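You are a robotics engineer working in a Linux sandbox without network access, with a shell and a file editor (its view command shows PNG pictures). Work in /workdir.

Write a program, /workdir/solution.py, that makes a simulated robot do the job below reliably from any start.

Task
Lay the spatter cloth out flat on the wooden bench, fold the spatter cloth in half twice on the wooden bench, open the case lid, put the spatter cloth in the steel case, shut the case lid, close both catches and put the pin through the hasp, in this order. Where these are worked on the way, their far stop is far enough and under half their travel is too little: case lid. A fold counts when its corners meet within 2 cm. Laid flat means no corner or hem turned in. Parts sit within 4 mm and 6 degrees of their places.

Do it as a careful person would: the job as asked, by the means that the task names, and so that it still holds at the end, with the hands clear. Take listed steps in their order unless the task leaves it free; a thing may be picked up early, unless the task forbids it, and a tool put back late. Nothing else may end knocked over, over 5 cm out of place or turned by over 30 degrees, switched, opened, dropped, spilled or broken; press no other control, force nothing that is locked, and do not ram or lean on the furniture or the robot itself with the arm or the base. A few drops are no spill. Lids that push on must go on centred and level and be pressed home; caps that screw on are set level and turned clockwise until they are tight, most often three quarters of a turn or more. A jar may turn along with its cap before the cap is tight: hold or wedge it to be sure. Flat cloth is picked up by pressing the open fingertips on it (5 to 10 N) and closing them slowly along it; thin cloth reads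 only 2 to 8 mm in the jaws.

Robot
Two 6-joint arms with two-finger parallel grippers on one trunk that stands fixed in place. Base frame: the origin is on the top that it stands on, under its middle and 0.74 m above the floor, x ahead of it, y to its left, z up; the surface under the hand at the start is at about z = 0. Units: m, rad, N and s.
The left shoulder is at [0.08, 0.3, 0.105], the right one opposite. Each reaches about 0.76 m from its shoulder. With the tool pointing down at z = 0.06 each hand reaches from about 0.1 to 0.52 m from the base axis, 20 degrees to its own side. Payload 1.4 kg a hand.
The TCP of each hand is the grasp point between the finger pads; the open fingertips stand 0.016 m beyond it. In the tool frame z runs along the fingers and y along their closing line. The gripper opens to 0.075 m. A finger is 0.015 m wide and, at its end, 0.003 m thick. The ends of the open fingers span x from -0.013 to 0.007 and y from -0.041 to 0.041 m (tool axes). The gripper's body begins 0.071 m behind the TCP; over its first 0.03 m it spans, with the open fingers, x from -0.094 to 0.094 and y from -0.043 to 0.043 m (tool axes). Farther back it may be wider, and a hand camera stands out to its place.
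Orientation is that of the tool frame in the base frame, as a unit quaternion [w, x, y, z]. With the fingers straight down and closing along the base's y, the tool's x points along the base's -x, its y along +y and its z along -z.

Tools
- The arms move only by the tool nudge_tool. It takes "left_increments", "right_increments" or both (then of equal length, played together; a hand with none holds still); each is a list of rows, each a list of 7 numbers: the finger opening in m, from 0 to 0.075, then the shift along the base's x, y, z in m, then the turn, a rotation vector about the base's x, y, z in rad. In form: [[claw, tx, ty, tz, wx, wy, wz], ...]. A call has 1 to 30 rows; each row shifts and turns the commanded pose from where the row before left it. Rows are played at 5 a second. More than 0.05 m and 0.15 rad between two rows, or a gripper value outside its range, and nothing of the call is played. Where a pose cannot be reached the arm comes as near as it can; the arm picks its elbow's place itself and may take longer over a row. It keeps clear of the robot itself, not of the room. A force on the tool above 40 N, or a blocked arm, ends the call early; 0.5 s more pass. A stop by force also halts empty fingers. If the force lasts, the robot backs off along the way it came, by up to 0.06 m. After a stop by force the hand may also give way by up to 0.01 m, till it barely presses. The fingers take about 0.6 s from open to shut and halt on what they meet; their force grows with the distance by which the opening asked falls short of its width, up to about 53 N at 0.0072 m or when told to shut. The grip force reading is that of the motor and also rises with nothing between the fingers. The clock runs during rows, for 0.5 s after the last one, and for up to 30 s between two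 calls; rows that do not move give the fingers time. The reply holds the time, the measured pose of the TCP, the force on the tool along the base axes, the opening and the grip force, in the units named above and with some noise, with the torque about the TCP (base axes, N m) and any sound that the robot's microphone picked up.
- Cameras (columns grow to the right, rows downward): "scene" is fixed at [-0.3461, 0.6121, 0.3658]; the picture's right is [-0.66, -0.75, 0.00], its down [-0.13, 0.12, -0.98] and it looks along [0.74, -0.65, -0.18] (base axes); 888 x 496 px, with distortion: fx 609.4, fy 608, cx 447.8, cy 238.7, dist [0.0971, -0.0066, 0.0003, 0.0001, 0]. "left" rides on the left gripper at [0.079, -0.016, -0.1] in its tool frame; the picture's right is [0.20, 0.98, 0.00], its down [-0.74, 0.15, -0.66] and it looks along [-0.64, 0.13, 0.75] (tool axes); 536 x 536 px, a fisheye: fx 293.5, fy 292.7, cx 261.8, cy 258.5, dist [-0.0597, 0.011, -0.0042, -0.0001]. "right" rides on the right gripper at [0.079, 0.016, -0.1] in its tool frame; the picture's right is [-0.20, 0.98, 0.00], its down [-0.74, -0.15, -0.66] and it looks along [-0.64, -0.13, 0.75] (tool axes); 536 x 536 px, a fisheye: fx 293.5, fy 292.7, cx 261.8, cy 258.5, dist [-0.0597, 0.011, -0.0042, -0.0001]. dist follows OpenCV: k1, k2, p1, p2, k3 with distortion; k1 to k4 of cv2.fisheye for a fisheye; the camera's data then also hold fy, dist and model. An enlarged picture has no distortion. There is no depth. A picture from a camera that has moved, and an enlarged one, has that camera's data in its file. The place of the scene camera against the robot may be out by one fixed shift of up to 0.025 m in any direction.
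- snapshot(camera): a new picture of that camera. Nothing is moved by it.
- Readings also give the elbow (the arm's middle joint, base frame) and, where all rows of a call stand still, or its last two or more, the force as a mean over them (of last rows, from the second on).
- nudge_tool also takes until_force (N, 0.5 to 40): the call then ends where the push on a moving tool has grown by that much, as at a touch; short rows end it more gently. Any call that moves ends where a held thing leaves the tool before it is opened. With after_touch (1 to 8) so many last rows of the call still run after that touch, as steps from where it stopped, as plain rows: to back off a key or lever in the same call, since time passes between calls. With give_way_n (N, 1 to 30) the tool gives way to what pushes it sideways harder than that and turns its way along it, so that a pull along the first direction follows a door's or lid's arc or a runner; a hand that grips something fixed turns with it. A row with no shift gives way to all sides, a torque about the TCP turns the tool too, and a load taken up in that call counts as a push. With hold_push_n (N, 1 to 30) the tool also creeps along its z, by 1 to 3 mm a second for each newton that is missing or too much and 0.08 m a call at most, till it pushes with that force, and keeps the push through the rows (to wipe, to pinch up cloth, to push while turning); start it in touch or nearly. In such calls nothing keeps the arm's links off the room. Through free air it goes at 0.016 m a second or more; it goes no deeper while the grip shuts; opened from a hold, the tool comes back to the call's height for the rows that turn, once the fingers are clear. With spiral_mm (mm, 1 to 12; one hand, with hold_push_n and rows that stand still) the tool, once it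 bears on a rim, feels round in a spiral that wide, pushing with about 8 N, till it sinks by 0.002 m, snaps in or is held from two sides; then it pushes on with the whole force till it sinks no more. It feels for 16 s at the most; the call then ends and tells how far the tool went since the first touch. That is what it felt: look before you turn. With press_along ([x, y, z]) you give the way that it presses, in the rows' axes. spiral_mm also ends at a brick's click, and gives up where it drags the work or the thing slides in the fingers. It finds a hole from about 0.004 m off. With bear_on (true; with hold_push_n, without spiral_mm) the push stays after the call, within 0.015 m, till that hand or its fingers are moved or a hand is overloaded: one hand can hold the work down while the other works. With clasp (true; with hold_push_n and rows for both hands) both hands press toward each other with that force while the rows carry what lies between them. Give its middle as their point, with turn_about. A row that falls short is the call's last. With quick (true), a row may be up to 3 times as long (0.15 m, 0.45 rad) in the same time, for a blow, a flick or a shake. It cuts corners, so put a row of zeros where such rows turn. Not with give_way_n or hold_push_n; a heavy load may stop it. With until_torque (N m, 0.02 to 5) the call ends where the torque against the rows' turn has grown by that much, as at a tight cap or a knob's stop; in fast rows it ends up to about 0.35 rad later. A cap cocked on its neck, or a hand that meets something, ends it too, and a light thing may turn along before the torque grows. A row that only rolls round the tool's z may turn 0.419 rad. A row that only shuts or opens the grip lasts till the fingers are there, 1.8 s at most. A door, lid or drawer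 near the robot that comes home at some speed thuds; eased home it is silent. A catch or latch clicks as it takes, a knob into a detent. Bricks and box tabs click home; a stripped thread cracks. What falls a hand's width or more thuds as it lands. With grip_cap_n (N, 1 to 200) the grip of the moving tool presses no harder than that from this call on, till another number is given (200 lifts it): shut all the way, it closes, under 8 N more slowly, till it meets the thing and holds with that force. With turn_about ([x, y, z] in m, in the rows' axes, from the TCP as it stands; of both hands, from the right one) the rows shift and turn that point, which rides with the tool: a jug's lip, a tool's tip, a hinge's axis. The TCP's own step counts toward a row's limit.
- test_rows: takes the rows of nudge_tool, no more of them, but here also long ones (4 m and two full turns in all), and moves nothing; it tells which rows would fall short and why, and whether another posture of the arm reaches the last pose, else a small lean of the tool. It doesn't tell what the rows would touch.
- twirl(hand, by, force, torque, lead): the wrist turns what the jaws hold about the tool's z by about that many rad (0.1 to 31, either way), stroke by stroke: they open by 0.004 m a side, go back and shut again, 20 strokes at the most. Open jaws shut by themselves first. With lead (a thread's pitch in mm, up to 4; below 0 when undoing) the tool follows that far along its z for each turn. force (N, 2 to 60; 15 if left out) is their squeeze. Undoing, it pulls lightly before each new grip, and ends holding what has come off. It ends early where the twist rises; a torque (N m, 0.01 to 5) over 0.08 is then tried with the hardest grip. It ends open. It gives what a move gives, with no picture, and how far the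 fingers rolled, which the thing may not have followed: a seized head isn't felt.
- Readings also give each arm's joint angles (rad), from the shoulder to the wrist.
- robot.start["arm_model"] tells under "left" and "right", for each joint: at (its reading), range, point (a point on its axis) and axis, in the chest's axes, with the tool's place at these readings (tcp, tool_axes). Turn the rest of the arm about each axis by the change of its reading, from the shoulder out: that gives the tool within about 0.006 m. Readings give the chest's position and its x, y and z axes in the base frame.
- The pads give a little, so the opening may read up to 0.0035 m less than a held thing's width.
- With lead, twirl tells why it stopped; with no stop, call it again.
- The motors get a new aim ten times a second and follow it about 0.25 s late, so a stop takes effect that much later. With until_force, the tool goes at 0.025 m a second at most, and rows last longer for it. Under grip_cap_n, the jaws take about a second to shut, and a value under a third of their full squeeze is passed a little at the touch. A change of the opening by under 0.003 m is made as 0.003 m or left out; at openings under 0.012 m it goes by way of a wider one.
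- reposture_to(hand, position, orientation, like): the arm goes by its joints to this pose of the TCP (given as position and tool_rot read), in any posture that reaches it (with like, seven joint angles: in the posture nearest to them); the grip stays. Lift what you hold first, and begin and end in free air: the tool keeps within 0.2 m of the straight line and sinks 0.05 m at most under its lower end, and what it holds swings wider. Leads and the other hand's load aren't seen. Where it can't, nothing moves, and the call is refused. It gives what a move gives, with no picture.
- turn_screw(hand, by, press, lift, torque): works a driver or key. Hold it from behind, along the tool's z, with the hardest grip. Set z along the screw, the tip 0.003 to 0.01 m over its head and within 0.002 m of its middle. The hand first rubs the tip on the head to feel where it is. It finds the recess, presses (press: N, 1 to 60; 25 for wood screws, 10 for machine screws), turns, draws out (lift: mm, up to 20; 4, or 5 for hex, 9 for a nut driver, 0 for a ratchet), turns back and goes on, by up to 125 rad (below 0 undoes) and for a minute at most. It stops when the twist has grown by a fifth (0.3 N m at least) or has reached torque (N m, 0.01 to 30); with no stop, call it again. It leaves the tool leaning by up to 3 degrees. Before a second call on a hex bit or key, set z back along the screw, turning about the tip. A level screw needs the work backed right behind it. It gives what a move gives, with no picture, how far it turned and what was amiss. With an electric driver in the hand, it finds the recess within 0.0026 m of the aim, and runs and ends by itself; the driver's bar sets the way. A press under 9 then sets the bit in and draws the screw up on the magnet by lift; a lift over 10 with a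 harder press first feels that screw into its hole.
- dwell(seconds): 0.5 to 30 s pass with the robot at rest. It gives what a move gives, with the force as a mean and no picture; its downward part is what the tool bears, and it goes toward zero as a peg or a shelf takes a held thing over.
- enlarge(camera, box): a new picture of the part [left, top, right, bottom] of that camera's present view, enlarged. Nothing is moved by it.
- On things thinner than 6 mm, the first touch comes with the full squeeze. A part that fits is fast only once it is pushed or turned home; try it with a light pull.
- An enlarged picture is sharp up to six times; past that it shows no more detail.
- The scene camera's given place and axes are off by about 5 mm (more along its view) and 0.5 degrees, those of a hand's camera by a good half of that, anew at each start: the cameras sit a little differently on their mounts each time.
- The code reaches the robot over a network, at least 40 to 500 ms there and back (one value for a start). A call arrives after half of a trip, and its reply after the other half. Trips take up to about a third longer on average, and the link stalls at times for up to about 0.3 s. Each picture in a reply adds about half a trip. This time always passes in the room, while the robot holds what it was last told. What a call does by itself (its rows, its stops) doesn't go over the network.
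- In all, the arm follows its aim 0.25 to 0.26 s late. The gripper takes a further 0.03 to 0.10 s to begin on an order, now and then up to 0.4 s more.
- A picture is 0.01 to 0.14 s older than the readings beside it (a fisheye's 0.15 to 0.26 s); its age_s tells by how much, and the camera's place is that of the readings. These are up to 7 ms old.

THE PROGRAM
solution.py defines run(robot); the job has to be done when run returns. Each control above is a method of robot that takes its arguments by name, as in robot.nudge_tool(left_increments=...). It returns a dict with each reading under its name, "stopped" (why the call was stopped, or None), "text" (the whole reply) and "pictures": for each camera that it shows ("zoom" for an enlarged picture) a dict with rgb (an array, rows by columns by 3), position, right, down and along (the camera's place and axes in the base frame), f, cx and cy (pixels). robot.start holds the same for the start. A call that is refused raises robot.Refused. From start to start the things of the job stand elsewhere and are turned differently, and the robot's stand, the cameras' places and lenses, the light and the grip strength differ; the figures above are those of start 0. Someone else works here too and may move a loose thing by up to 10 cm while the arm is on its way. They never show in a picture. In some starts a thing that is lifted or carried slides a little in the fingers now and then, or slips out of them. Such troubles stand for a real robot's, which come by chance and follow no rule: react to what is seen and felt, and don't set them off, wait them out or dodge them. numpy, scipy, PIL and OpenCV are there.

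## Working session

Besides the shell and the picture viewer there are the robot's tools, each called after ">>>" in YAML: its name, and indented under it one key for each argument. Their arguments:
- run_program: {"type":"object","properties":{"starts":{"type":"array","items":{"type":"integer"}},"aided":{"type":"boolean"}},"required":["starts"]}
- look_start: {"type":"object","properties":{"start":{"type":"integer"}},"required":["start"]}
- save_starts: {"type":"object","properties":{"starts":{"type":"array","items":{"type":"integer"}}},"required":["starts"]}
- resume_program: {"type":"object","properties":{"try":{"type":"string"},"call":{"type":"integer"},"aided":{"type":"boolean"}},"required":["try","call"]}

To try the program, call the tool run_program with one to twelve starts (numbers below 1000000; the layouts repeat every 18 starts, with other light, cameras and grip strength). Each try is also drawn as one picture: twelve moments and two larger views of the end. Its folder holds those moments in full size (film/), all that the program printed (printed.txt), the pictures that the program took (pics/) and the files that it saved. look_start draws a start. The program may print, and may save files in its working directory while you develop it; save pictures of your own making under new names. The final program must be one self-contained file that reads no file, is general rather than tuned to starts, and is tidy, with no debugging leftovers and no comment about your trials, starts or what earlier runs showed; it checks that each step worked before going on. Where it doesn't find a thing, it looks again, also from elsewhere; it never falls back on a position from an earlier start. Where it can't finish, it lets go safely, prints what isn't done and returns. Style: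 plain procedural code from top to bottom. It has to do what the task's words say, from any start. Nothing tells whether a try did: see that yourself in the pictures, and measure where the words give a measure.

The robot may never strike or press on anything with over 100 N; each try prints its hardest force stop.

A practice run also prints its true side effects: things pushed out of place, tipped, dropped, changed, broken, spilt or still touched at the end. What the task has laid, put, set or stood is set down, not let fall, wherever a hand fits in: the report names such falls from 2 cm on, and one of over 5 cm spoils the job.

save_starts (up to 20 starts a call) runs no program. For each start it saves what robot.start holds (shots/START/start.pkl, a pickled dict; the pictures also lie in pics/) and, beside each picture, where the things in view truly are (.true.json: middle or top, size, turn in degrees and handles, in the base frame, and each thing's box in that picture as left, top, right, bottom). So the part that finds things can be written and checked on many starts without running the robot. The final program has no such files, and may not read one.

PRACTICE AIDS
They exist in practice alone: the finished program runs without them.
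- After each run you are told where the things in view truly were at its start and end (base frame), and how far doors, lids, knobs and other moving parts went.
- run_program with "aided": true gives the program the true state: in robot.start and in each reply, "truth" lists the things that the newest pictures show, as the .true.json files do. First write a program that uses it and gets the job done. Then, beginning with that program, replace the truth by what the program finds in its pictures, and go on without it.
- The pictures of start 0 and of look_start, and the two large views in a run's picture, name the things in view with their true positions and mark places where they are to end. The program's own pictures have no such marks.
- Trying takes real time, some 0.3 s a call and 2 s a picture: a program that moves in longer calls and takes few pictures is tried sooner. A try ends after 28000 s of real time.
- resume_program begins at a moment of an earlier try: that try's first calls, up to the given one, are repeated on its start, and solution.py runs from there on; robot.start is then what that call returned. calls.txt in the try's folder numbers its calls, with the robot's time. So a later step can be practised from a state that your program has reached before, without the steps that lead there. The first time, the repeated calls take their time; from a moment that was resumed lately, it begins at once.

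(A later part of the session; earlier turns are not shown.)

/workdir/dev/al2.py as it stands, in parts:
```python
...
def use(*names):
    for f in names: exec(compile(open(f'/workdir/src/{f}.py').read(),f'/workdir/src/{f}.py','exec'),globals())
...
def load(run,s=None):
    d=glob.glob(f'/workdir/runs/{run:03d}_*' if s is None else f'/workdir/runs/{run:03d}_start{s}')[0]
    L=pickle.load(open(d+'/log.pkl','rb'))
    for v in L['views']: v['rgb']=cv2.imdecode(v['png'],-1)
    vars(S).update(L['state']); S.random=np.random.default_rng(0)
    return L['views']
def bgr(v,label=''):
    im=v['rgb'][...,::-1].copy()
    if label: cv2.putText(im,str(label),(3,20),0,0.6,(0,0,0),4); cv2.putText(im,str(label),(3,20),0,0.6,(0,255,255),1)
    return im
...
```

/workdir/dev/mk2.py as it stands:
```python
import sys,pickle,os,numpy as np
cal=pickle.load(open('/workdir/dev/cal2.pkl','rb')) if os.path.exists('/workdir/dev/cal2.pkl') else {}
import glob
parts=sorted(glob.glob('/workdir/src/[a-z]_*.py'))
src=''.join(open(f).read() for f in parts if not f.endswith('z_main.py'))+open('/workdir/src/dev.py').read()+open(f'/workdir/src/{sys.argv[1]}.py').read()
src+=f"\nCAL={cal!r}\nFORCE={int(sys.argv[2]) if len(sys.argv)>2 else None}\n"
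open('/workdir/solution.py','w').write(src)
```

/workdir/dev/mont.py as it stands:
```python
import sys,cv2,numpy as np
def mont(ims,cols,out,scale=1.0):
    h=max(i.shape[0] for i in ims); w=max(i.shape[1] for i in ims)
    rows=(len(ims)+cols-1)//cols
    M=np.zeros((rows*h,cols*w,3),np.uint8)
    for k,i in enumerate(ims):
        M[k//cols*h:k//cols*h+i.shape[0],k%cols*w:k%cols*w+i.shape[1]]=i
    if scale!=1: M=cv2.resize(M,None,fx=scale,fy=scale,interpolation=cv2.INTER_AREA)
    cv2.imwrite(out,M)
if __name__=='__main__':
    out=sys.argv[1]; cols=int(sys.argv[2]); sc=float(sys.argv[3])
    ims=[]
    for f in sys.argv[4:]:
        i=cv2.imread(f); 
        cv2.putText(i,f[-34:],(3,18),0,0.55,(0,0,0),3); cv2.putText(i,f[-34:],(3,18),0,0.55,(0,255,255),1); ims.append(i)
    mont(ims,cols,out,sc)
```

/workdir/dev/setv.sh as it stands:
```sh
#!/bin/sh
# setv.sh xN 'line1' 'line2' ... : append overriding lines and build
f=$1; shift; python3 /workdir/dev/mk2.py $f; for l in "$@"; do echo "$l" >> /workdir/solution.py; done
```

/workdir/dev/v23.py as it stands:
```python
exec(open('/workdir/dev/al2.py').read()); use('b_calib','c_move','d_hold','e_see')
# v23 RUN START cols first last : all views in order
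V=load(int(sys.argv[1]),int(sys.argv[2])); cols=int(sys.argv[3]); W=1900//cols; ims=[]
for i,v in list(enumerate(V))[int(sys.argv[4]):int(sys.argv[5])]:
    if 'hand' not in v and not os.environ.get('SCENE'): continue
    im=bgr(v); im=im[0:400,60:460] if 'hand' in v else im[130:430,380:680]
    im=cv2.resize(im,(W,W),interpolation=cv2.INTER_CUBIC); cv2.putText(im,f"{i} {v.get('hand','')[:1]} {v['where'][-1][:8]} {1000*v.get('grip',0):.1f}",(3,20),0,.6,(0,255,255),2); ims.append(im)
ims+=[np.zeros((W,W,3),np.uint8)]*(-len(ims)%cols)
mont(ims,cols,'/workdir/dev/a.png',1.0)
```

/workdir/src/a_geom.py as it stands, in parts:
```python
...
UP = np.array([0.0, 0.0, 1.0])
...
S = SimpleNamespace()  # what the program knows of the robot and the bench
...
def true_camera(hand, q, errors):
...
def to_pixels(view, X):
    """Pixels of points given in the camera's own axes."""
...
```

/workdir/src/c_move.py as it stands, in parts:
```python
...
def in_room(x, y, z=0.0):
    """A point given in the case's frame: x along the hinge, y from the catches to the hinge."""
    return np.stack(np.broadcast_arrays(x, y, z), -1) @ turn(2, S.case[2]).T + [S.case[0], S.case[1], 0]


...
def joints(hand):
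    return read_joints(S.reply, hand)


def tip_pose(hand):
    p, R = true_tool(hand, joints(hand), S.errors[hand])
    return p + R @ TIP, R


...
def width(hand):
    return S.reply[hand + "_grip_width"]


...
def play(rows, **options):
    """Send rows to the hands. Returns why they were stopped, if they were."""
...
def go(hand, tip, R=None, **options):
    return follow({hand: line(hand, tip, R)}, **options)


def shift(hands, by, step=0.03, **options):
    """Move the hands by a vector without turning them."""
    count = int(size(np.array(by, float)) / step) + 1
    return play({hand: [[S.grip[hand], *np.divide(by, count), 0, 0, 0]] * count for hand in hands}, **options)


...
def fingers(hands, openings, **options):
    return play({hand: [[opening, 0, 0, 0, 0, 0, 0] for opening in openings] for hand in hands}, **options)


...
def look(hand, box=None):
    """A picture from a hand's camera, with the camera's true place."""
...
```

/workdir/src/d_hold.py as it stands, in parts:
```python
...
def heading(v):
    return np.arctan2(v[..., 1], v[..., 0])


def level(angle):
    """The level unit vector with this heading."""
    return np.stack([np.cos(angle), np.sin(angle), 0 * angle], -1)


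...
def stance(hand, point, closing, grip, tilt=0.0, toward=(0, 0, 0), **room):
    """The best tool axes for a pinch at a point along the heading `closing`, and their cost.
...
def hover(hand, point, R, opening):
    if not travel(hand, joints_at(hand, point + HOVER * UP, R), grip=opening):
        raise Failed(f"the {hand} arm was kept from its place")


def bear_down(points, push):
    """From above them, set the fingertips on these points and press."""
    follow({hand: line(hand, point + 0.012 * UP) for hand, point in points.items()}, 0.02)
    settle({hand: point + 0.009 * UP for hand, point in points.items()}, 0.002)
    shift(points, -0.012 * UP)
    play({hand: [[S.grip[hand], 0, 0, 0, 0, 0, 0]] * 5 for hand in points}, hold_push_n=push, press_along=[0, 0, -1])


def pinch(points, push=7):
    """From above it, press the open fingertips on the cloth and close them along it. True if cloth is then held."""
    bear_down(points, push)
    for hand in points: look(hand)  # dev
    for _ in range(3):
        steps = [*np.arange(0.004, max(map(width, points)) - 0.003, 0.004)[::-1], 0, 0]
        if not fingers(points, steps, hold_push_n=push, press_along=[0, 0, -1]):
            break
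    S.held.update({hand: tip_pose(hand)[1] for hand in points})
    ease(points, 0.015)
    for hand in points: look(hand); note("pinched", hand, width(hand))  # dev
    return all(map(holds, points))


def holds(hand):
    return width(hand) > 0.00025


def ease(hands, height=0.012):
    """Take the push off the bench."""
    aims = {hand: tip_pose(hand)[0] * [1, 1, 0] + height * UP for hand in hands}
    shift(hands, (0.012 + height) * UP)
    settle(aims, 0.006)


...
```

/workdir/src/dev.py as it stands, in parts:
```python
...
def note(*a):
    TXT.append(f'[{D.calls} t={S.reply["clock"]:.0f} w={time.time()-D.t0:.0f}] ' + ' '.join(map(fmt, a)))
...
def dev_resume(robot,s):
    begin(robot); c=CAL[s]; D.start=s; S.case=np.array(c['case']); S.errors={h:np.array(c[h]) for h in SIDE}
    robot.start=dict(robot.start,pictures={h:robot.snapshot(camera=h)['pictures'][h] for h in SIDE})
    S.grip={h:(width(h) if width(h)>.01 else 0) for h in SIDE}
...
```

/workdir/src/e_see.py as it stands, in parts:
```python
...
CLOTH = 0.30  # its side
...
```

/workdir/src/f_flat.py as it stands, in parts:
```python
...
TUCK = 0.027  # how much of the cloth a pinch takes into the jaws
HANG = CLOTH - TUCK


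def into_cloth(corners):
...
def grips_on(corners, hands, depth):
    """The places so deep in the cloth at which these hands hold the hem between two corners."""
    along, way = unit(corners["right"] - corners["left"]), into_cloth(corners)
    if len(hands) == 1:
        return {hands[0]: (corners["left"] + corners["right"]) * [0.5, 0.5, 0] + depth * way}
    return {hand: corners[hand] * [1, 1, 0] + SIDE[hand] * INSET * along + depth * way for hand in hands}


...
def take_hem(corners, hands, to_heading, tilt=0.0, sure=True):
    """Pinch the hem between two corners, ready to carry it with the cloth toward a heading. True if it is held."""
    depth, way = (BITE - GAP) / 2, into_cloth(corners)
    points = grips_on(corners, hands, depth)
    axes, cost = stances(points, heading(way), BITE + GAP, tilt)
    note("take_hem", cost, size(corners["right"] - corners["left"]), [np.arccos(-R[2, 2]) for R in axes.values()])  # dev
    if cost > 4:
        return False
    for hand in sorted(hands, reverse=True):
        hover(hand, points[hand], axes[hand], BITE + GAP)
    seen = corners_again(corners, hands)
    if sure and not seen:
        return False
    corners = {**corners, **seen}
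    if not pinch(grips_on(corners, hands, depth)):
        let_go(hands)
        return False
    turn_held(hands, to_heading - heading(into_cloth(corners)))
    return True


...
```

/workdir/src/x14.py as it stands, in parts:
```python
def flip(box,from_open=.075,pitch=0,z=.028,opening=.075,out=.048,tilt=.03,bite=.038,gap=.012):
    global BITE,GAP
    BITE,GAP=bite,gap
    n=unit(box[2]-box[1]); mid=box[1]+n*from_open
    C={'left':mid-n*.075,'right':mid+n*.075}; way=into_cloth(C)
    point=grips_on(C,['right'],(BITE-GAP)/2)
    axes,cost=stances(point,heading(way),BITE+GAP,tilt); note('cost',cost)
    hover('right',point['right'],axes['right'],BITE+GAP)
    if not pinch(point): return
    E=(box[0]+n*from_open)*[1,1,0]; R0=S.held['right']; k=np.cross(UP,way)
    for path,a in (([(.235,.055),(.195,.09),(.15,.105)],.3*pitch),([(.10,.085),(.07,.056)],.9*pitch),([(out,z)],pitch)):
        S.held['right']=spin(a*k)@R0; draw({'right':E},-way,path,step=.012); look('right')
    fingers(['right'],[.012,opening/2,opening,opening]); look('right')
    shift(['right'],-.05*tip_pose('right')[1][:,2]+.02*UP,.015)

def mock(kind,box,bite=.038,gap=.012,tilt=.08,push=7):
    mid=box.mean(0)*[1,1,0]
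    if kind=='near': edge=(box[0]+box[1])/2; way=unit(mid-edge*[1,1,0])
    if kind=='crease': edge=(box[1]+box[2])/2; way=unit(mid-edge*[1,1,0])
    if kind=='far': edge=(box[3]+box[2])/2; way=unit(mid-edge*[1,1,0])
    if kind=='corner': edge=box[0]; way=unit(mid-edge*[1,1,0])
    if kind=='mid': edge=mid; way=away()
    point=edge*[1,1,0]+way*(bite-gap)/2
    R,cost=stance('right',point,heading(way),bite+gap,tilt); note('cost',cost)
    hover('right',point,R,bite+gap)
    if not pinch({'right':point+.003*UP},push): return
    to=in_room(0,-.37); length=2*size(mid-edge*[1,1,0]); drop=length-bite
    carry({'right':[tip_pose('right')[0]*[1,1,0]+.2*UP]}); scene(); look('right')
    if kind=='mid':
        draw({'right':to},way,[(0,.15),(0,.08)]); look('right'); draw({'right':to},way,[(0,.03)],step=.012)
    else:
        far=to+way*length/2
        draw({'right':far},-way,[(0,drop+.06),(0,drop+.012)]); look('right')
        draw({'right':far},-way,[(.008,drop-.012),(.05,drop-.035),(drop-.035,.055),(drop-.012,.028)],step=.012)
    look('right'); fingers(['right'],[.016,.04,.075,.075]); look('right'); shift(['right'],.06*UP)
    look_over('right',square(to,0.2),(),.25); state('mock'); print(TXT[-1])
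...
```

View /workdir/dev/a.png

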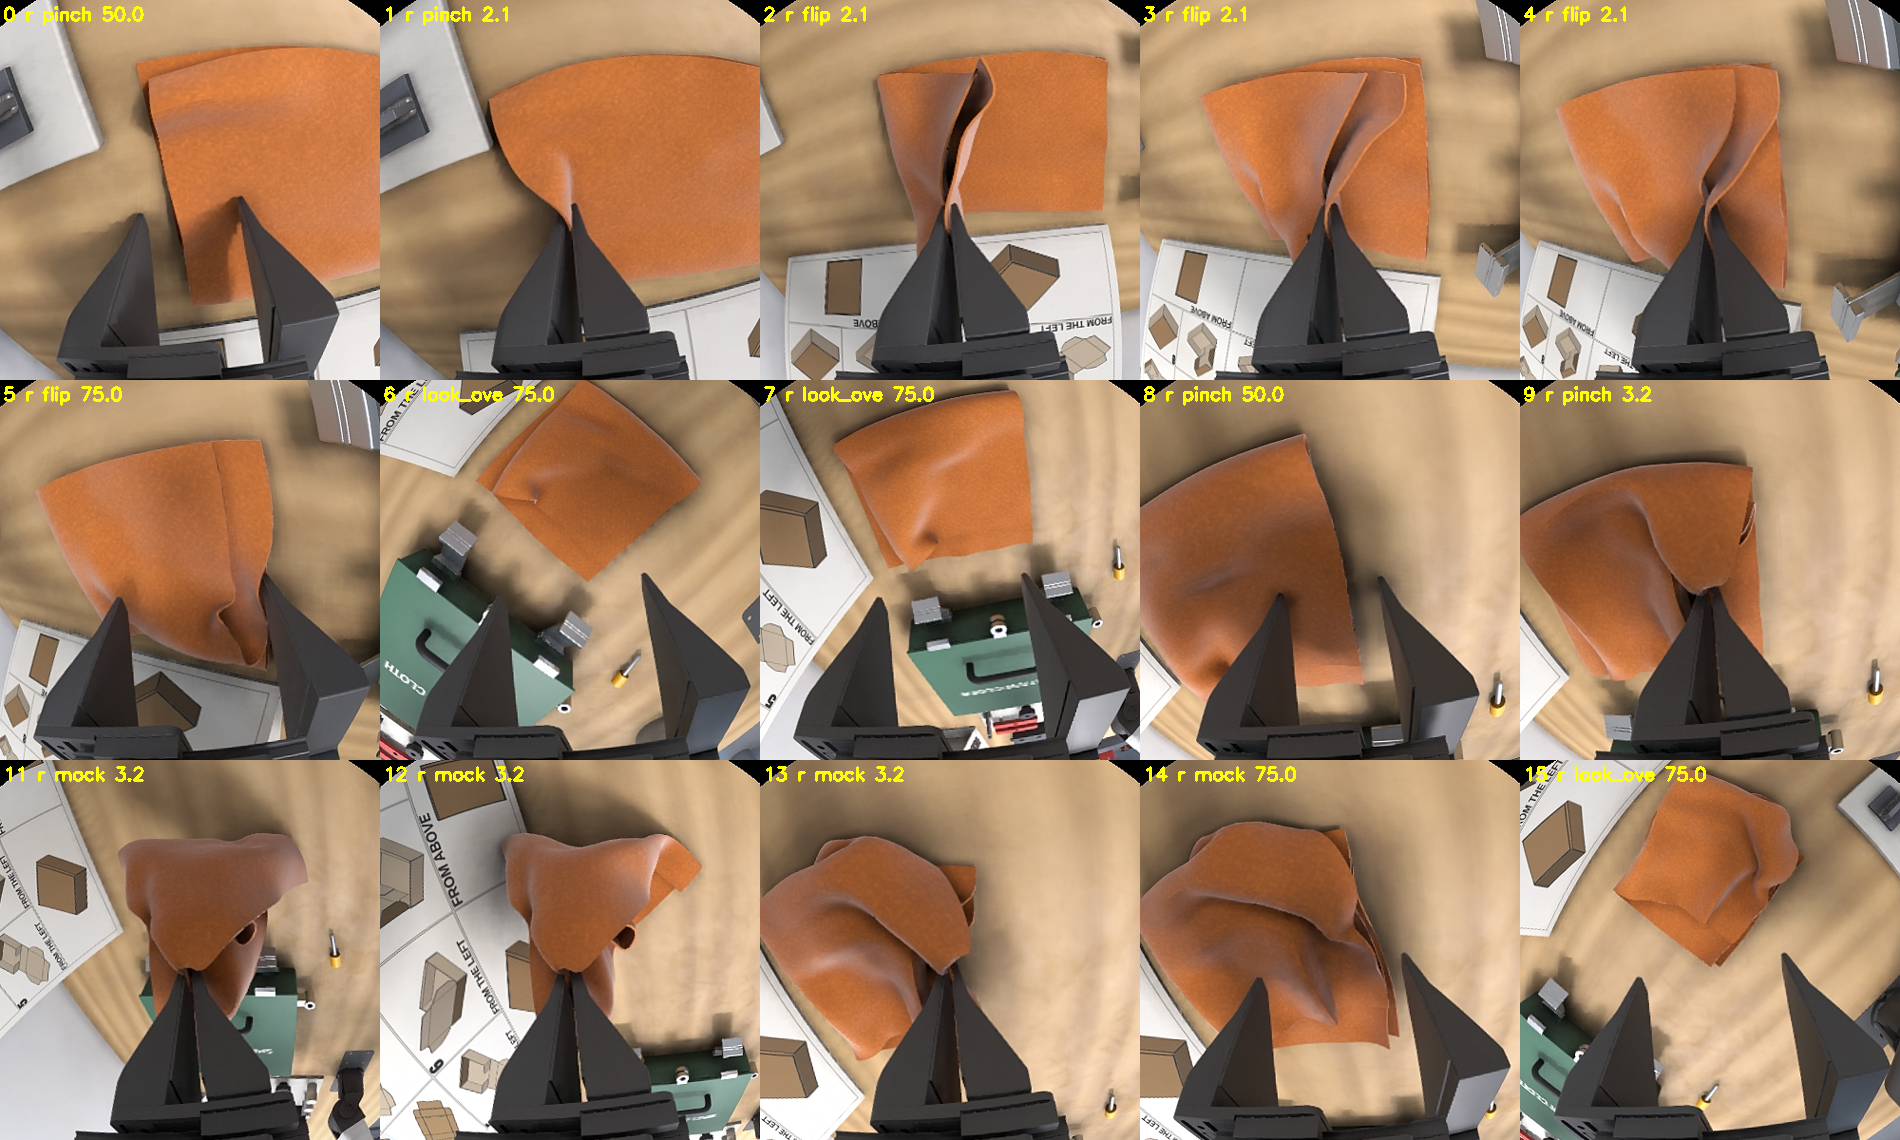

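```bash
cd /workdir; python3 - <<'E'
s=open('/workdir/src/d_hold.py').read()
old=s[s.index('def pinch('):s.index('def holds(')]
new='''def pinch(points, way, push=7):
    """From above it, press the open fingertips on the cloth and close them along it. True if cloth is then held.

    The hands move on by `way` for each half of the closing, so the finger ahead stays and the other brings the hem."""
    bear_down(points, push)
    for hand in points: look(hand)  # dev
    for _ in range(3):
        steps = np.arange(0, max(map(width, points)) - 0.003, 0.004)[::-1]
        rows = [[opening, *(0.002 * way), 0, 0, 0] for opening in steps] + [[0] * 7]
        if not play(dict.fromkeys(points, rows), hold_push_n=push, press_along=[0, 0, -1]):
            break
    S.held.update({hand: tip_pose(hand)[1] for hand in points})
    ease(points, 0.015)
    for hand in points: look(hand); note("pinched", hand, width(hand))  # dev
    return all(map(holds, points))


'''
open('/workdir/src/d_hold.py','w').write(s.replace(old,new))
s=open('/workdir/src/f_flat.py').read()
s=s.replace("pinch(grips_on(corners, hands, depth))","pinch(grips_on(corners, hands, depth), SCOOP * way)").replace("HANG = CLOTH - TUCK\n","HANG = CLOTH - TUCK\nSCOOP = 0\n")
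open('/workdir/src/f_flat.py','w').write(s)
s=open('/workdir/src/x14.py').read()
s=s.replace("gap=.012):\n    global","gap=.012,k=1.1):\n    global").replace("pinch(point):","pinch(point,k*way):").replace("push=7):","push=7,k=1.1):").replace(".003*UP},push)",".003*UP},k*way,push)")
open('/workdir/src/x14.py','w').write(s)
E
dev/setv.sh x14 "ARGS=dict(out=.052,pitch=0,k=1.1)" "MOCK=dict(kind='near',k=1.1)"
cat > dev/r.sh <<'E'
#!/bin/sh
# r.sh RUN START: brief of a resumed try
cd /workdir; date; python3 dev/v23.py $1 $2 5 ${3:-0} ${4:-20}; grep "pinched\|cost\|/pinch \|pinch r\|bear_down r 5\|view.*pinch" runs/$(printf %03d $1)_start$2/log.txt | cut -c1-200
E
chmod +x dev/r.sh
```

```text
(no output)
```

>>> resume_program:
  try: "021_start2"
  call: 208
  aided: true

```text
start 2: the program ran to its end; ended at 431 s after 51 calls; force stops 0; side effects: none; picture: runs/024_start2/film.png
truly, at the start (base frame, m): spatter cloth middle [0.256, -0.228, 0.018], its own corners [[0.28, -0.148, 0.001], [0.352, -0.274, 0.001], [0.302, -0.223, 0.034], [0.147, -0.174, 0.001]], 28% lying open; wooden bench top [0.245, 0.2, 0.0], turned 90.0 degrees; case lid middle [0.32, 0.088, 0.054], turned to -0.0 degrees (shut 0.0, open 102.0); steel case top [0.32, 0.095, 0.004], turned 0.0 degrees; locking pin middle [0.157, -0.052, 0.008], turned -169.0 degrees; bracket rib middle [0.385, 0.34, 0.041], turned -90.0 degrees; box leaflet middle [0.539, -0.31, 0.133], turned -90.0 degrees; clamp nut middle [0.295, 0.332, 0.022], turned -90.0 degrees; clamp strap middle [0.325, 0.39, 0.025], turned -90.0 degrees; clamp strap middle [0.325, 0.446, 0.025], turned -90.0 degrees; clamp nut middle [0.22, 0.332, 0.022], turned -90.0 degrees; heel pin middle [0.21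, 0.39, 0.025], turned -90.0 degrees; steel case middle [0.306, 0.083, 0.025], turned 0.0 degrees; tee weld sample middle [0.245, -0.465, 0.022], turned -90.0 degrees; heel pin middle [0.21, 0.446, 0.025], turned -90.0 degrees; far case catch middle [0.39, -0.053, 0.03], turned to 50.0 degrees (shut 0.0, open 50.0)
truly, at the end (base frame, m): spatter cloth middle [0.357, -0.267, 0.02], its own corners [[0.314, -0.26, 0.001], [0.335, -0.272, 0.001], [0.439, -0.321, 0.02], [0.342, -0.196, 0.037]], 20% lying open; wooden bench top [0.245, 0.2, 0.0], turned 90.0 degrees; case lid middle [0.32, 0.088, 0.054], turned to -0.0 degrees (shut 0.0, open 102.0); steel case top [0.32, 0.095, 0.004], turned 0.0 degrees; locking pin middle [0.156, -0.053, 0.008], turned -169.0 degrees; clamp nut middle [0.295, 0.332, 0.022], turned -90.0 degrees; clamp nut middle [0.22, 0.332, 0.022], turned -90.0 degrees; heel pin middle [0.21, 0.39, 0.025], turned -90.0 degrees; stop pin middle [0.15, 0.334, 0.035], turned -90.0 degrees; clamp strap middle [0.325, 0.39, 0.025], turned -90.0 degrees; stop pin middle [0.15, 0.39, 0.035], turned -90.0 degrees; bracket rib middle [0.385, 0.34, 0.041], turned -90.0 degrees; near case catch middle [0.25, -0.053, 0.03], turned to 50.0 degrees (shut 0.0, open 50.0); heel pin middle [0.21, 0.446, 0.025], turned -90.0 degrees; clamp strap middle [0.325, 0.446, 0.025], turned -90.0 degrees; stop pin middle [0.15, 0.446, 0.035], turned -90.0 degrees
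truly, parts that move: case lid turns from 0 (shut) to 102 (open) degrees: -0 at the start, -0 to -0 on the way, -0 at the end; far case catch turns from 0 (shut) to 50 (open) degrees: 50 at the start, 50 to 50 on the way, 50 at the end; near case catch turns from 0 (shut) to 50 (open) degrees: 50 at the start, 50 to 50 on the way, 50 at the end
[27 t=396 w=103] STATE fold2 0.3 0.046 [[-0.055,-0.198,0.01],[-0.057,-0.199,0.001],[-0.051,-0.356,0.003],[-0.005,-0.279,0.04]] pairs mm [9.0,97.0,100.0,157.0,158.0,103.0]
[51 t=430 w=206] STATE mock 0.2 0.061 [[-0.006,-0.355,0.001],[0.015,-0.367,0.001],[0.119,-0.416,0.02],[0.022,-0.291,0.037]] pairs mm [24.0,159.0,79.0,117.0,140.0,84.0]
```

```bash
/workdir/dev/r.sh 24 2
```

```text
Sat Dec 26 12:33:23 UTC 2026
[2 t=357 w=6] cost 0.001384
[7 t=366 w=18]     flip/pinch/bear_down r 5 tip [0.0067,-0.4811,0.0017] F [0.4,-0.8,7.4] w 0.05 0.1 
[8 t=366 w=20]   view 0 right main/flip/pinch [[-0.061,-0.195,0.005],[-0.062,-0.198,0.001],[-0.072,-0.483,0.001],[-0.063,-0.479,0.003]] 0.5 0.02
[9 t=370 w=32]     flip/pinch r 13 tip [-0.0013,-0.4613,0.0032] F [-1.8,-1.4,7.1] w 0.0019 60.1 
[11 t=371 w=36]   view 1 right main/flip/pinch [[-0.057,-0.197,0.007],[-0.059,-0.2,0.001],[-0.06,-0.493,0.001],[-0.045,-0.487,0.009]] 0.48 0.037
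[11 t=371 w=36] pinched right 0.0019
[27 t=396 w=103] cost 0.02413
[32 t=405 w=122]     mock/pinch/bear_down r 5 tip [-0.0482,-0.2945,0.0026] F [0.3,0.0,7.8] w 0.05 0.1 
[33 t=405 w=124]   view 8 right main/mock/pinch [[-0.057,-0.198,0.01],[-0.059,-0.199,0.001],[-0.054,-0.356,0.003],[-0.001,-0.27,0.029]] 0.3 0.046
[34 t=409 w=136]     mock/pinch r 13 tip [-0.0208,-0.3001,0.0107] F [-2.4,-1.1,10.9] w 0.0027 59.8 
[37 t=410 w=143]   view 9 right main/mock/pinch [[-0.036,-0.2,0.027],[-0.047,-0.203,0.015],[-0.04,-0.351,0.007],[-0.002,-0.246,0.05]] 0.28 0.05
[37 t=410 w=143] pinched right 0.0027
```

View /workdir/dev/a.png

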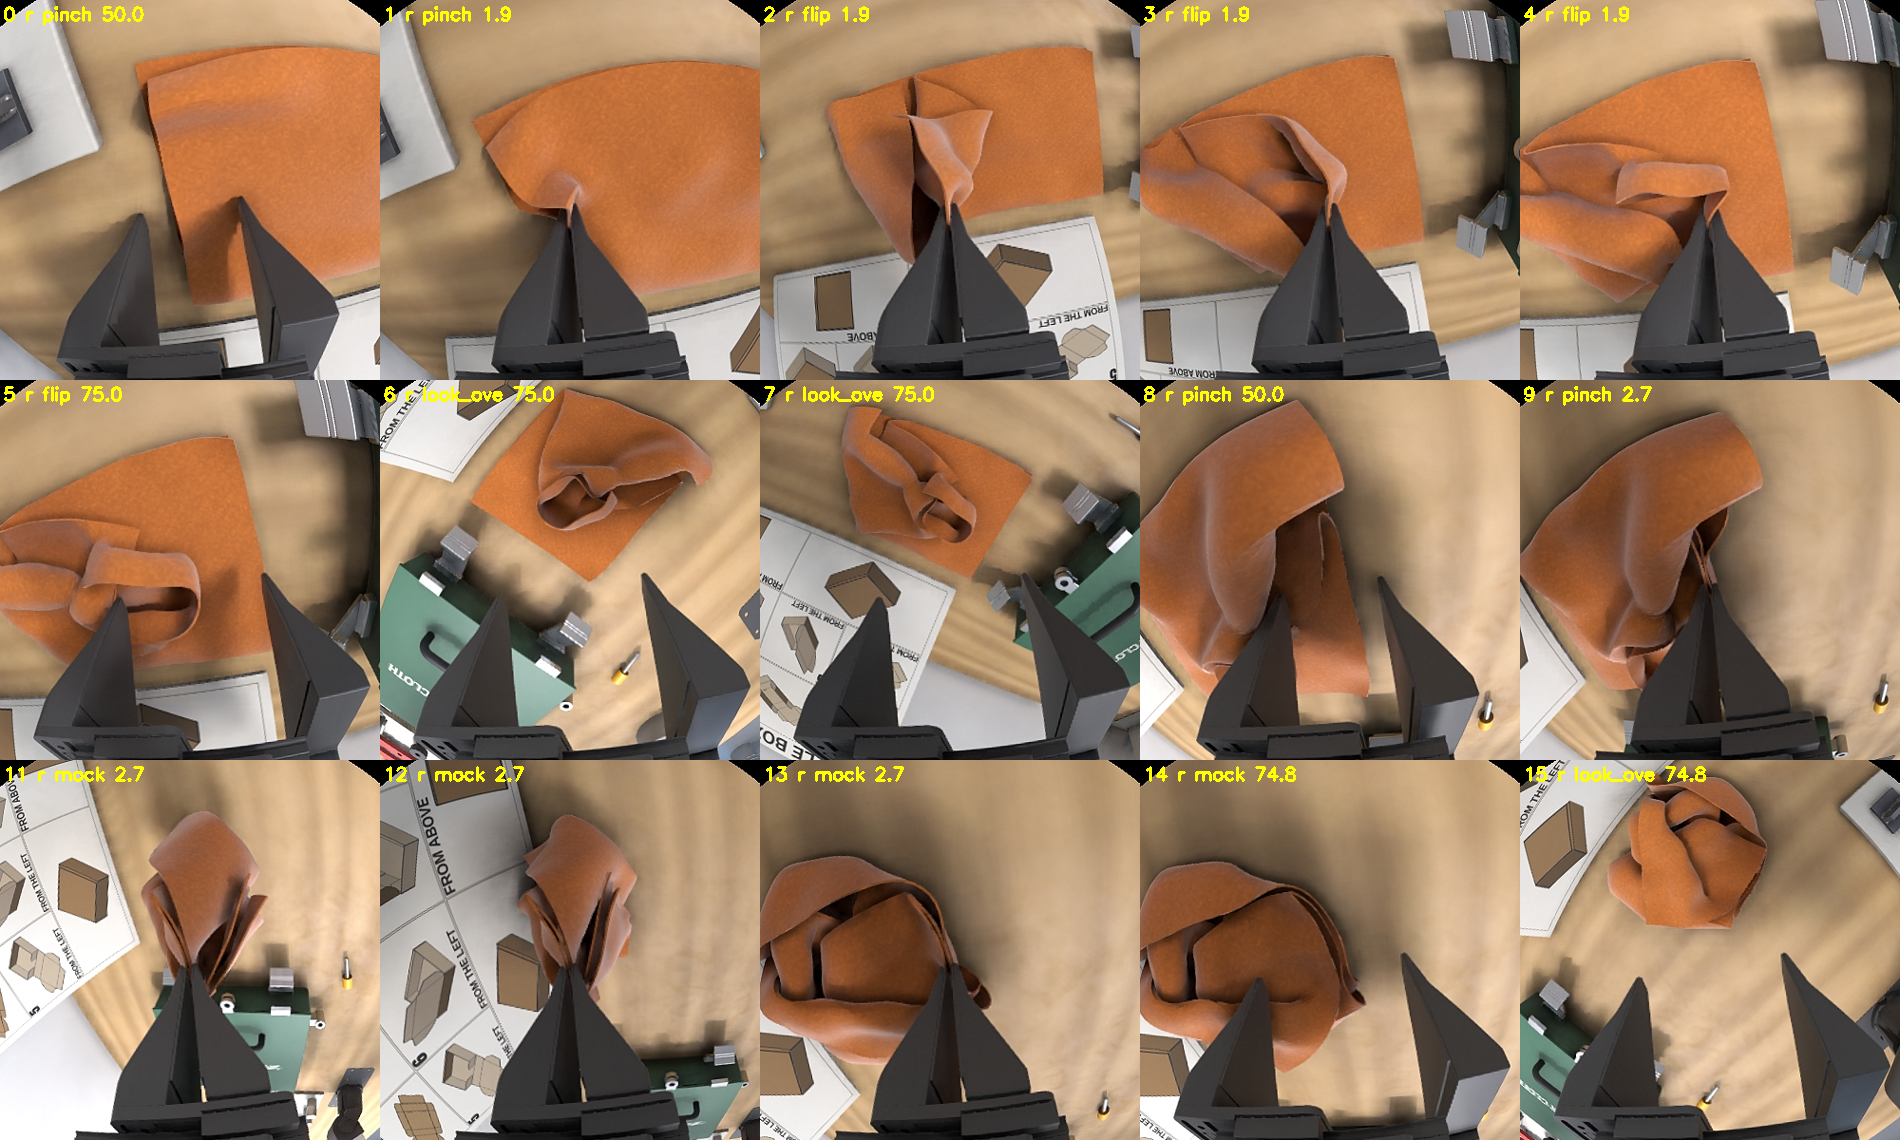

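```bash
cd /workdir; cat > src/x15.py <<'E'
def zoom():
    eye,axes=true_camera('right',joints('right'),S.errors['right']); lens=S.robot.start['pictures']['right']
    u,v=to_pixels(lens,(tip_pose('right')[0]-eye)@axes); look('right',[u-75,v-85,u+75,v+65])
def trial(edge,way,tilt,k,bite=.038,gap=.012,push=7):
    point=edge+way*(bite-gap)/2
    R,cost=stance('right',point,heading(way),bite+gap,tilt); note('cost',cost)
    hover('right',point,R,bite+gap); bear_down({'right':point},push)
    def tl(): p,R=tip_pose('right'); note('pinched tilt',R[2,1]*np.sign(R[:,1]@way),'z',p[2],'w',width('right'),'M',S.reply['right_moment'])
    tl(); zoom()
    steps=np.arange(0,bite+gap-.003,.004)[::-1]
    for part in (steps[:4],steps[4:7],steps[7:10],[*steps[10:],0]):
        play({'right':[[o,*(.002*k*way),0,0,0] for o in part]},hold_push_n=push,press_along=[0,0,-1]); tl(); zoom()
    if width('right')>.008 or S.reply['right_grip_force']<20: fingers(['right'],[0,0])
    p=tip_pose('right')[0]; shift(['right'],.07*UP,.015); look('right')
    go('right',edge+way*.04+.025*UP,step=.015); shift(['right'],-.015*way); fingers(['right'],[.012,.04,.075,.075]); shift(['right'],.06*UP); look('right')
def main(robot):
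    dev_resume(robot,2)
    for t in TRIALS:
        trial(in_room(*t[0]),level(S.case[2]+t[1]),*t[2:])
TRIALS=[((.01,-.494),np.pi/2,.09,0),((-.066,-.24),0,.09,1.),((-.066,-.36),0,.03,0)]
E
dev/setv.sh x15; cat > dev/v24.py <<'E'
exec(open('/workdir/dev/al2.py').read()); use('b_calib','c_move','d_hold','e_see')
V=load(int(sys.argv[1]),int(sys.argv[2])); cols=int(sys.argv[3]); W=1960//cols; ims=[]
for i,v in list(enumerate(V))[int(sys.argv[4]):int(sys.argv[5])]:
    if 'hand' not in v: continue
    im=bgr(v); im=im if v['where'][-1]=='zoom' else im[0:400,60:460]
    im=cv2.resize(im,(W,W),interpolation=cv2.INTER_AREA); cv2.putText(im,f"{i} {1000*v.get('grip',0):.1f}",(3,20),0,.6,(0,255,255),2); ims.append(im)
ims+=[np.zeros((W,W,3),np.uint8)]*(-len(ims)%cols)
mont(ims,cols,'/workdir/dev/a.png',1.0)
E
```

```text
(no output)
```

>>> resume_program:
  try: "021_start2"
  call: 208
  aided: true

```text
start 2: the program ran to its end; ended at 433 s after 65 calls; force stops 0; side effects: none; picture: runs/025_start2/film.png
truly, at the start (base frame, m): spatter cloth middle [0.256, -0.228, 0.018], its own corners [[0.28, -0.148, 0.001], [0.352, -0.274, 0.001], [0.302, -0.223, 0.034], [0.147, -0.174, 0.001]], 28% lying open; wooden bench top [0.245, 0.2, 0.0], turned 90.0 degrees; case lid middle [0.32, 0.088, 0.054], turned to -0.0 degrees (shut 0.0, open 102.0); steel case top [0.32, 0.095, 0.004], turned 0.0 degrees; locking pin middle [0.157, -0.052, 0.008], turned -169.0 degrees; bracket rib middle [0.385, 0.34, 0.041], turned -90.0 degrees; box leaflet middle [0.539, -0.31, 0.133], turned -90.0 degrees; clamp nut middle [0.295, 0.332, 0.022], turned -90.0 degrees; clamp strap middle [0.325, 0.39, 0.025], turned -90.0 degrees; clamp strap middle [0.325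, 0.446, 0.025], turned -90.0 degrees; clamp nut middle [0.22, 0.332, 0.022], turned -90.0 degrees; heel pin middle [0.21, 0.39, 0.025], turned -90.0 degrees; steel case middle [0.306, 0.083, 0.025], turned 0.0 degrees; tee weld sample middle [0.245, -0.465, 0.022], turned -90.0 degrees; heel pin middle [0.21, 0.446, 0.025], turned -90.0 degrees; far case catch middle [0.39, -0.053, 0.03], turned to 50.0 degrees (shut 0.0, open 50.0)
truly, at the end (base frame, m): spatter cloth middle [0.318, -0.257, 0.004], its own corners [[0.241, -0.108, 0.003], [0.266, -0.108, 0.001], [0.252, -0.409, 0.001], [0.23, -0.335, 0.001]], 51% lying open; wooden bench top [0.245, 0.2, 0.0], turned 90.0 degrees; case lid middle [0.32, 0.088, 0.054], turned to -0.0 degrees (shut 0.0, open 102.0); steel case top [0.32, 0.095, 0.004], turned 0.0 degrees; locking pin middle [0.156, -0.053, 0.008], turned -169.0 degrees; clamp nut middle [0.295, 0.332, 0.022], turned -90.0 degrees; clamp nut middle [0.22, 0.332, 0.022], turned -90.0 degrees; heel pin middle [0.21, 0.39, 0.025], turned -90.0 degrees; stop pin middle [0.15, 0.334, 0.035], turned -90.0 degrees; clamp strap middle [0.325, 0.39, 0.025], turned -90.0 degrees; stop pin middle [0.15, 0.39, 0.035], turned -90.0 degrees; bracket rib middle [0.385, 0.34, 0.041], turned -90.0 degrees; heel pin middle [0.21, 0.446, 0.025], turned -90.0 degrees; near case catch middle [0.25, -0.053, 0.03], turned to 50.0 degrees (shut 0.0, open 50.0); tee weld sample middle [0.245, -0.465, 0.022], turned -90.0 degrees; clamp strap middle [0.325, 0.446, 0.025], turned -90.0 degrees
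truly, parts that move: case lid turns from 0 (shut) to 102 (open) degrees: -0 at the start, -0 to -0 on the way, -0 at the end; far case catch turns from 0 (shut) to 50 (open) degrees: 50 at the start, 50 to 50 on the way, 50 at the end; near case catch turns from 0 (shut) to 50 (open) degrees: 50 at the start, 50 to 50 on the way, 50 at the end
```

```bash
cd /workdir; python3 dev/v24.py 25 2 7 0 30; grep "pinched\|cost" runs/025_start2/log.txt | cut -c1-120
```

```text
[2 t=357 w=5] cost 0.002272
[7 t=366 w=16] pinched tilt 0.08034 z 0.002738 w 0.05 M [-0.18,0.06,0.01]
[9 t=369 w=22] pinched tilt 0.0618 z 0.00194 w 0.0321 M [-0.06,0.08,0.03]
[11 t=371 w=31] pinched tilt 0.07286 z 0.001922 w 0.0202 M [0.1,0.04,0.01]
[13 t=372 w=38] pinched tilt 0.07509 z 0.002269 w 0.0088 M [0.06,-0.01,0.02]
[15 t=374 w=46] pinched tilt 0.07472 z 0.002512 w 0.0023 M [0.05,0.04,0.06]
[23 t=382 w=76] cost 0.01943
[28 t=392 w=85] pinched tilt 0.09542 z 0.00261 w 0.05 M [-0.04,0.24,-0.02]
[30 t=394 w=91] pinched tilt 0.0651 z 0.0009714 w 0.0325 M [-0.03,0.04,-0.05]
[32 t=396 w=98] pinched tilt 0.09323 z 0.00085 w 0.0199 M [-0.03,-0.05,-0.04]
[34 t=397 w=105] pinched tilt 0.101 z 0.003182 w 0.0069 M [-0.18,0.04,-0.07]
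[36 t=399 w=113] pinched tilt 0.1151 z 0.00138 w 0.0021 M [-0.08,-0.01,0.0]
[44 t=406 w=137] cost 0.03796
[49 t=417 w=152] pinched tilt 0.05591 z 0.002219 w 0.05 M [-0.02,0.27,-0.01]
[51 t=419 w=161] pinched tilt 0.0565 z 0.001573 w 0.0315 M [-0.05,-0.06,-0.06]
[53 t=421 w=171] pinched tilt 0.06239 z 0.002851 w 0.0193 M [-0.02,0.02,-0.05]
[55 t=423 w=182] pinched tilt 0.07482 z 0.003708 w 0.0088 M [0.04,-0.05,0.01]
[57 t=425 w=190] pinched tilt 0.0778 z 0.002915 w 0.0021 M [-0.05,0.01,-0.01]
```

View /workdir/dev/a.png

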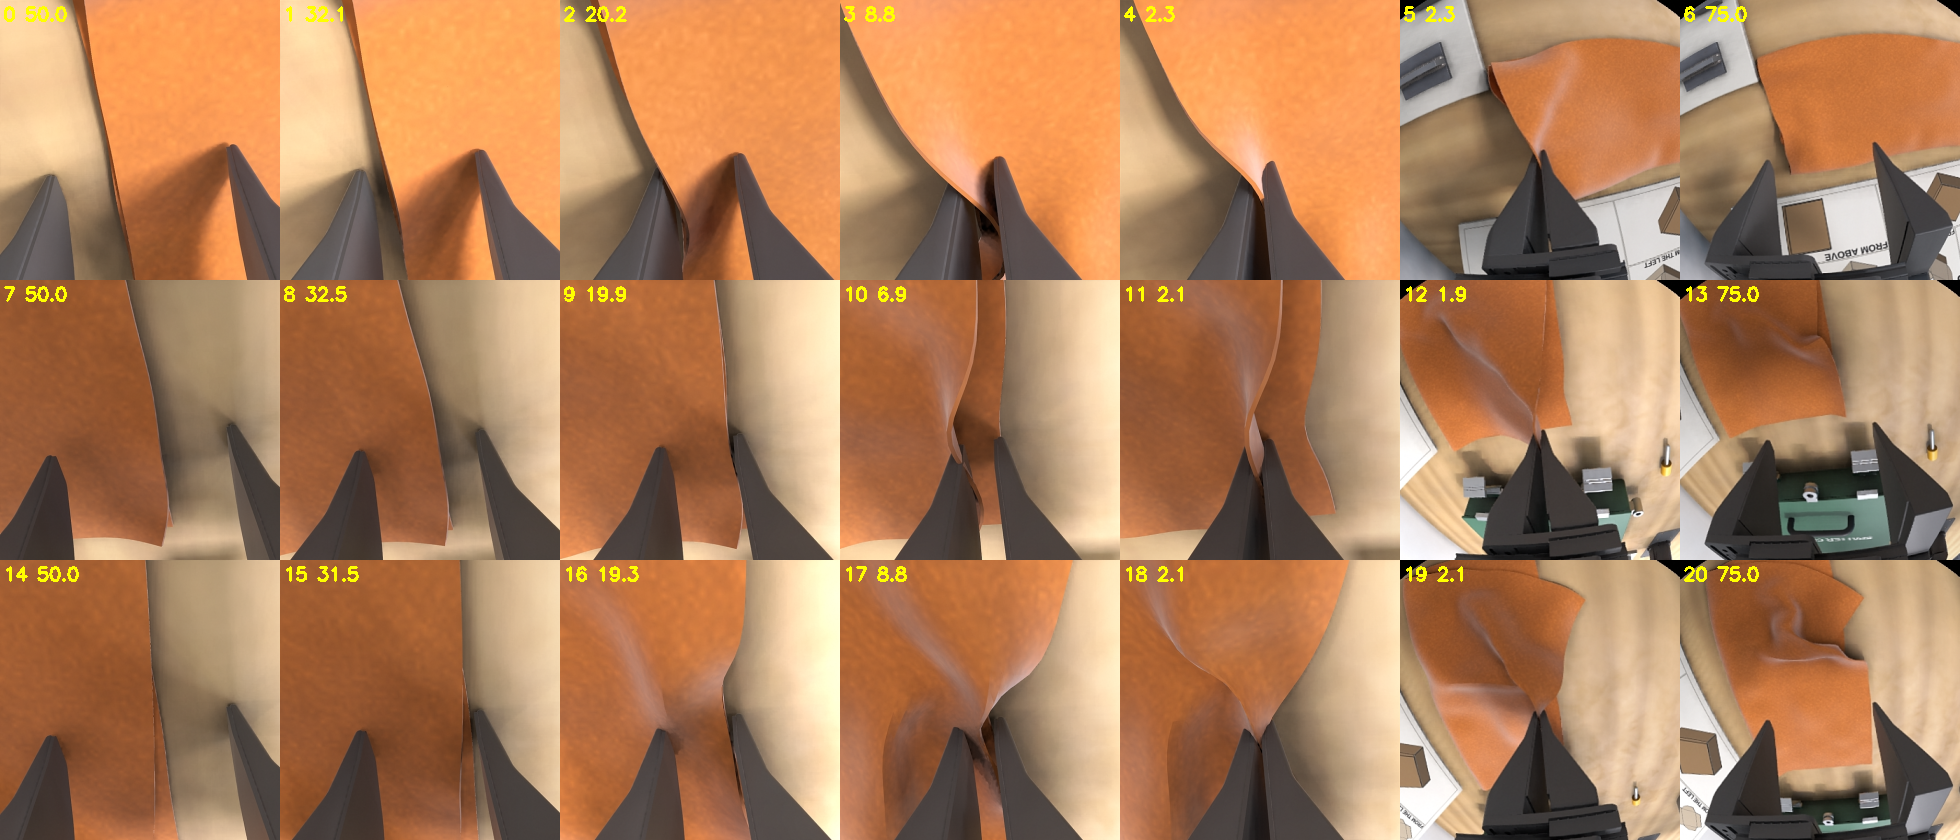

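```bash
cd /workdir; cat dev/v18.py | tail -15; python3 dev/v18.py 21 9 4 8 9 13 1 3
```

```text
exec(open('/workdir/dev/al2.py').read()); use('b_calib','c_move','d_hold','e_see')
# tagged top views, one row per start
run=int(sys.argv[1]); ims=[]; cols=int(sys.argv[2]); first=int(os.environ.get('FIRST',0)); W=int(1900/cols)
for s in map(int,sys.argv[3:]):
    V=load(run,s); row=[]
    for i,v in enumerate(V):
        if 'tag' in v:
            both=[u for u in V[max(i-2,0):i+1] if u.get('hand')=='right' and u['where'][-1]=='look_over']
            P=map_points(); u=max(both,key=lambda u:shows('right',u['q'],square(np.r_[np.mean(u['truth']['spatter cloth']['own_corners'],0)[:2],0],.3))[0].sum()) if 0 else both[0]
            row.append(cv2.resize(topview(u,label=f"s{s} {v['tag']}",s=s,box=(-.30,.15,-.58,-.13)),(W,W),interpolation=cv2.INTER_AREA))
    row=row[first:first+cols]; ims+=row+[np.zeros((W,W,3),np.uint8)]*(cols-len(row))
mont(ims,cols,'/workdir/dev/a.png',1.0)
```

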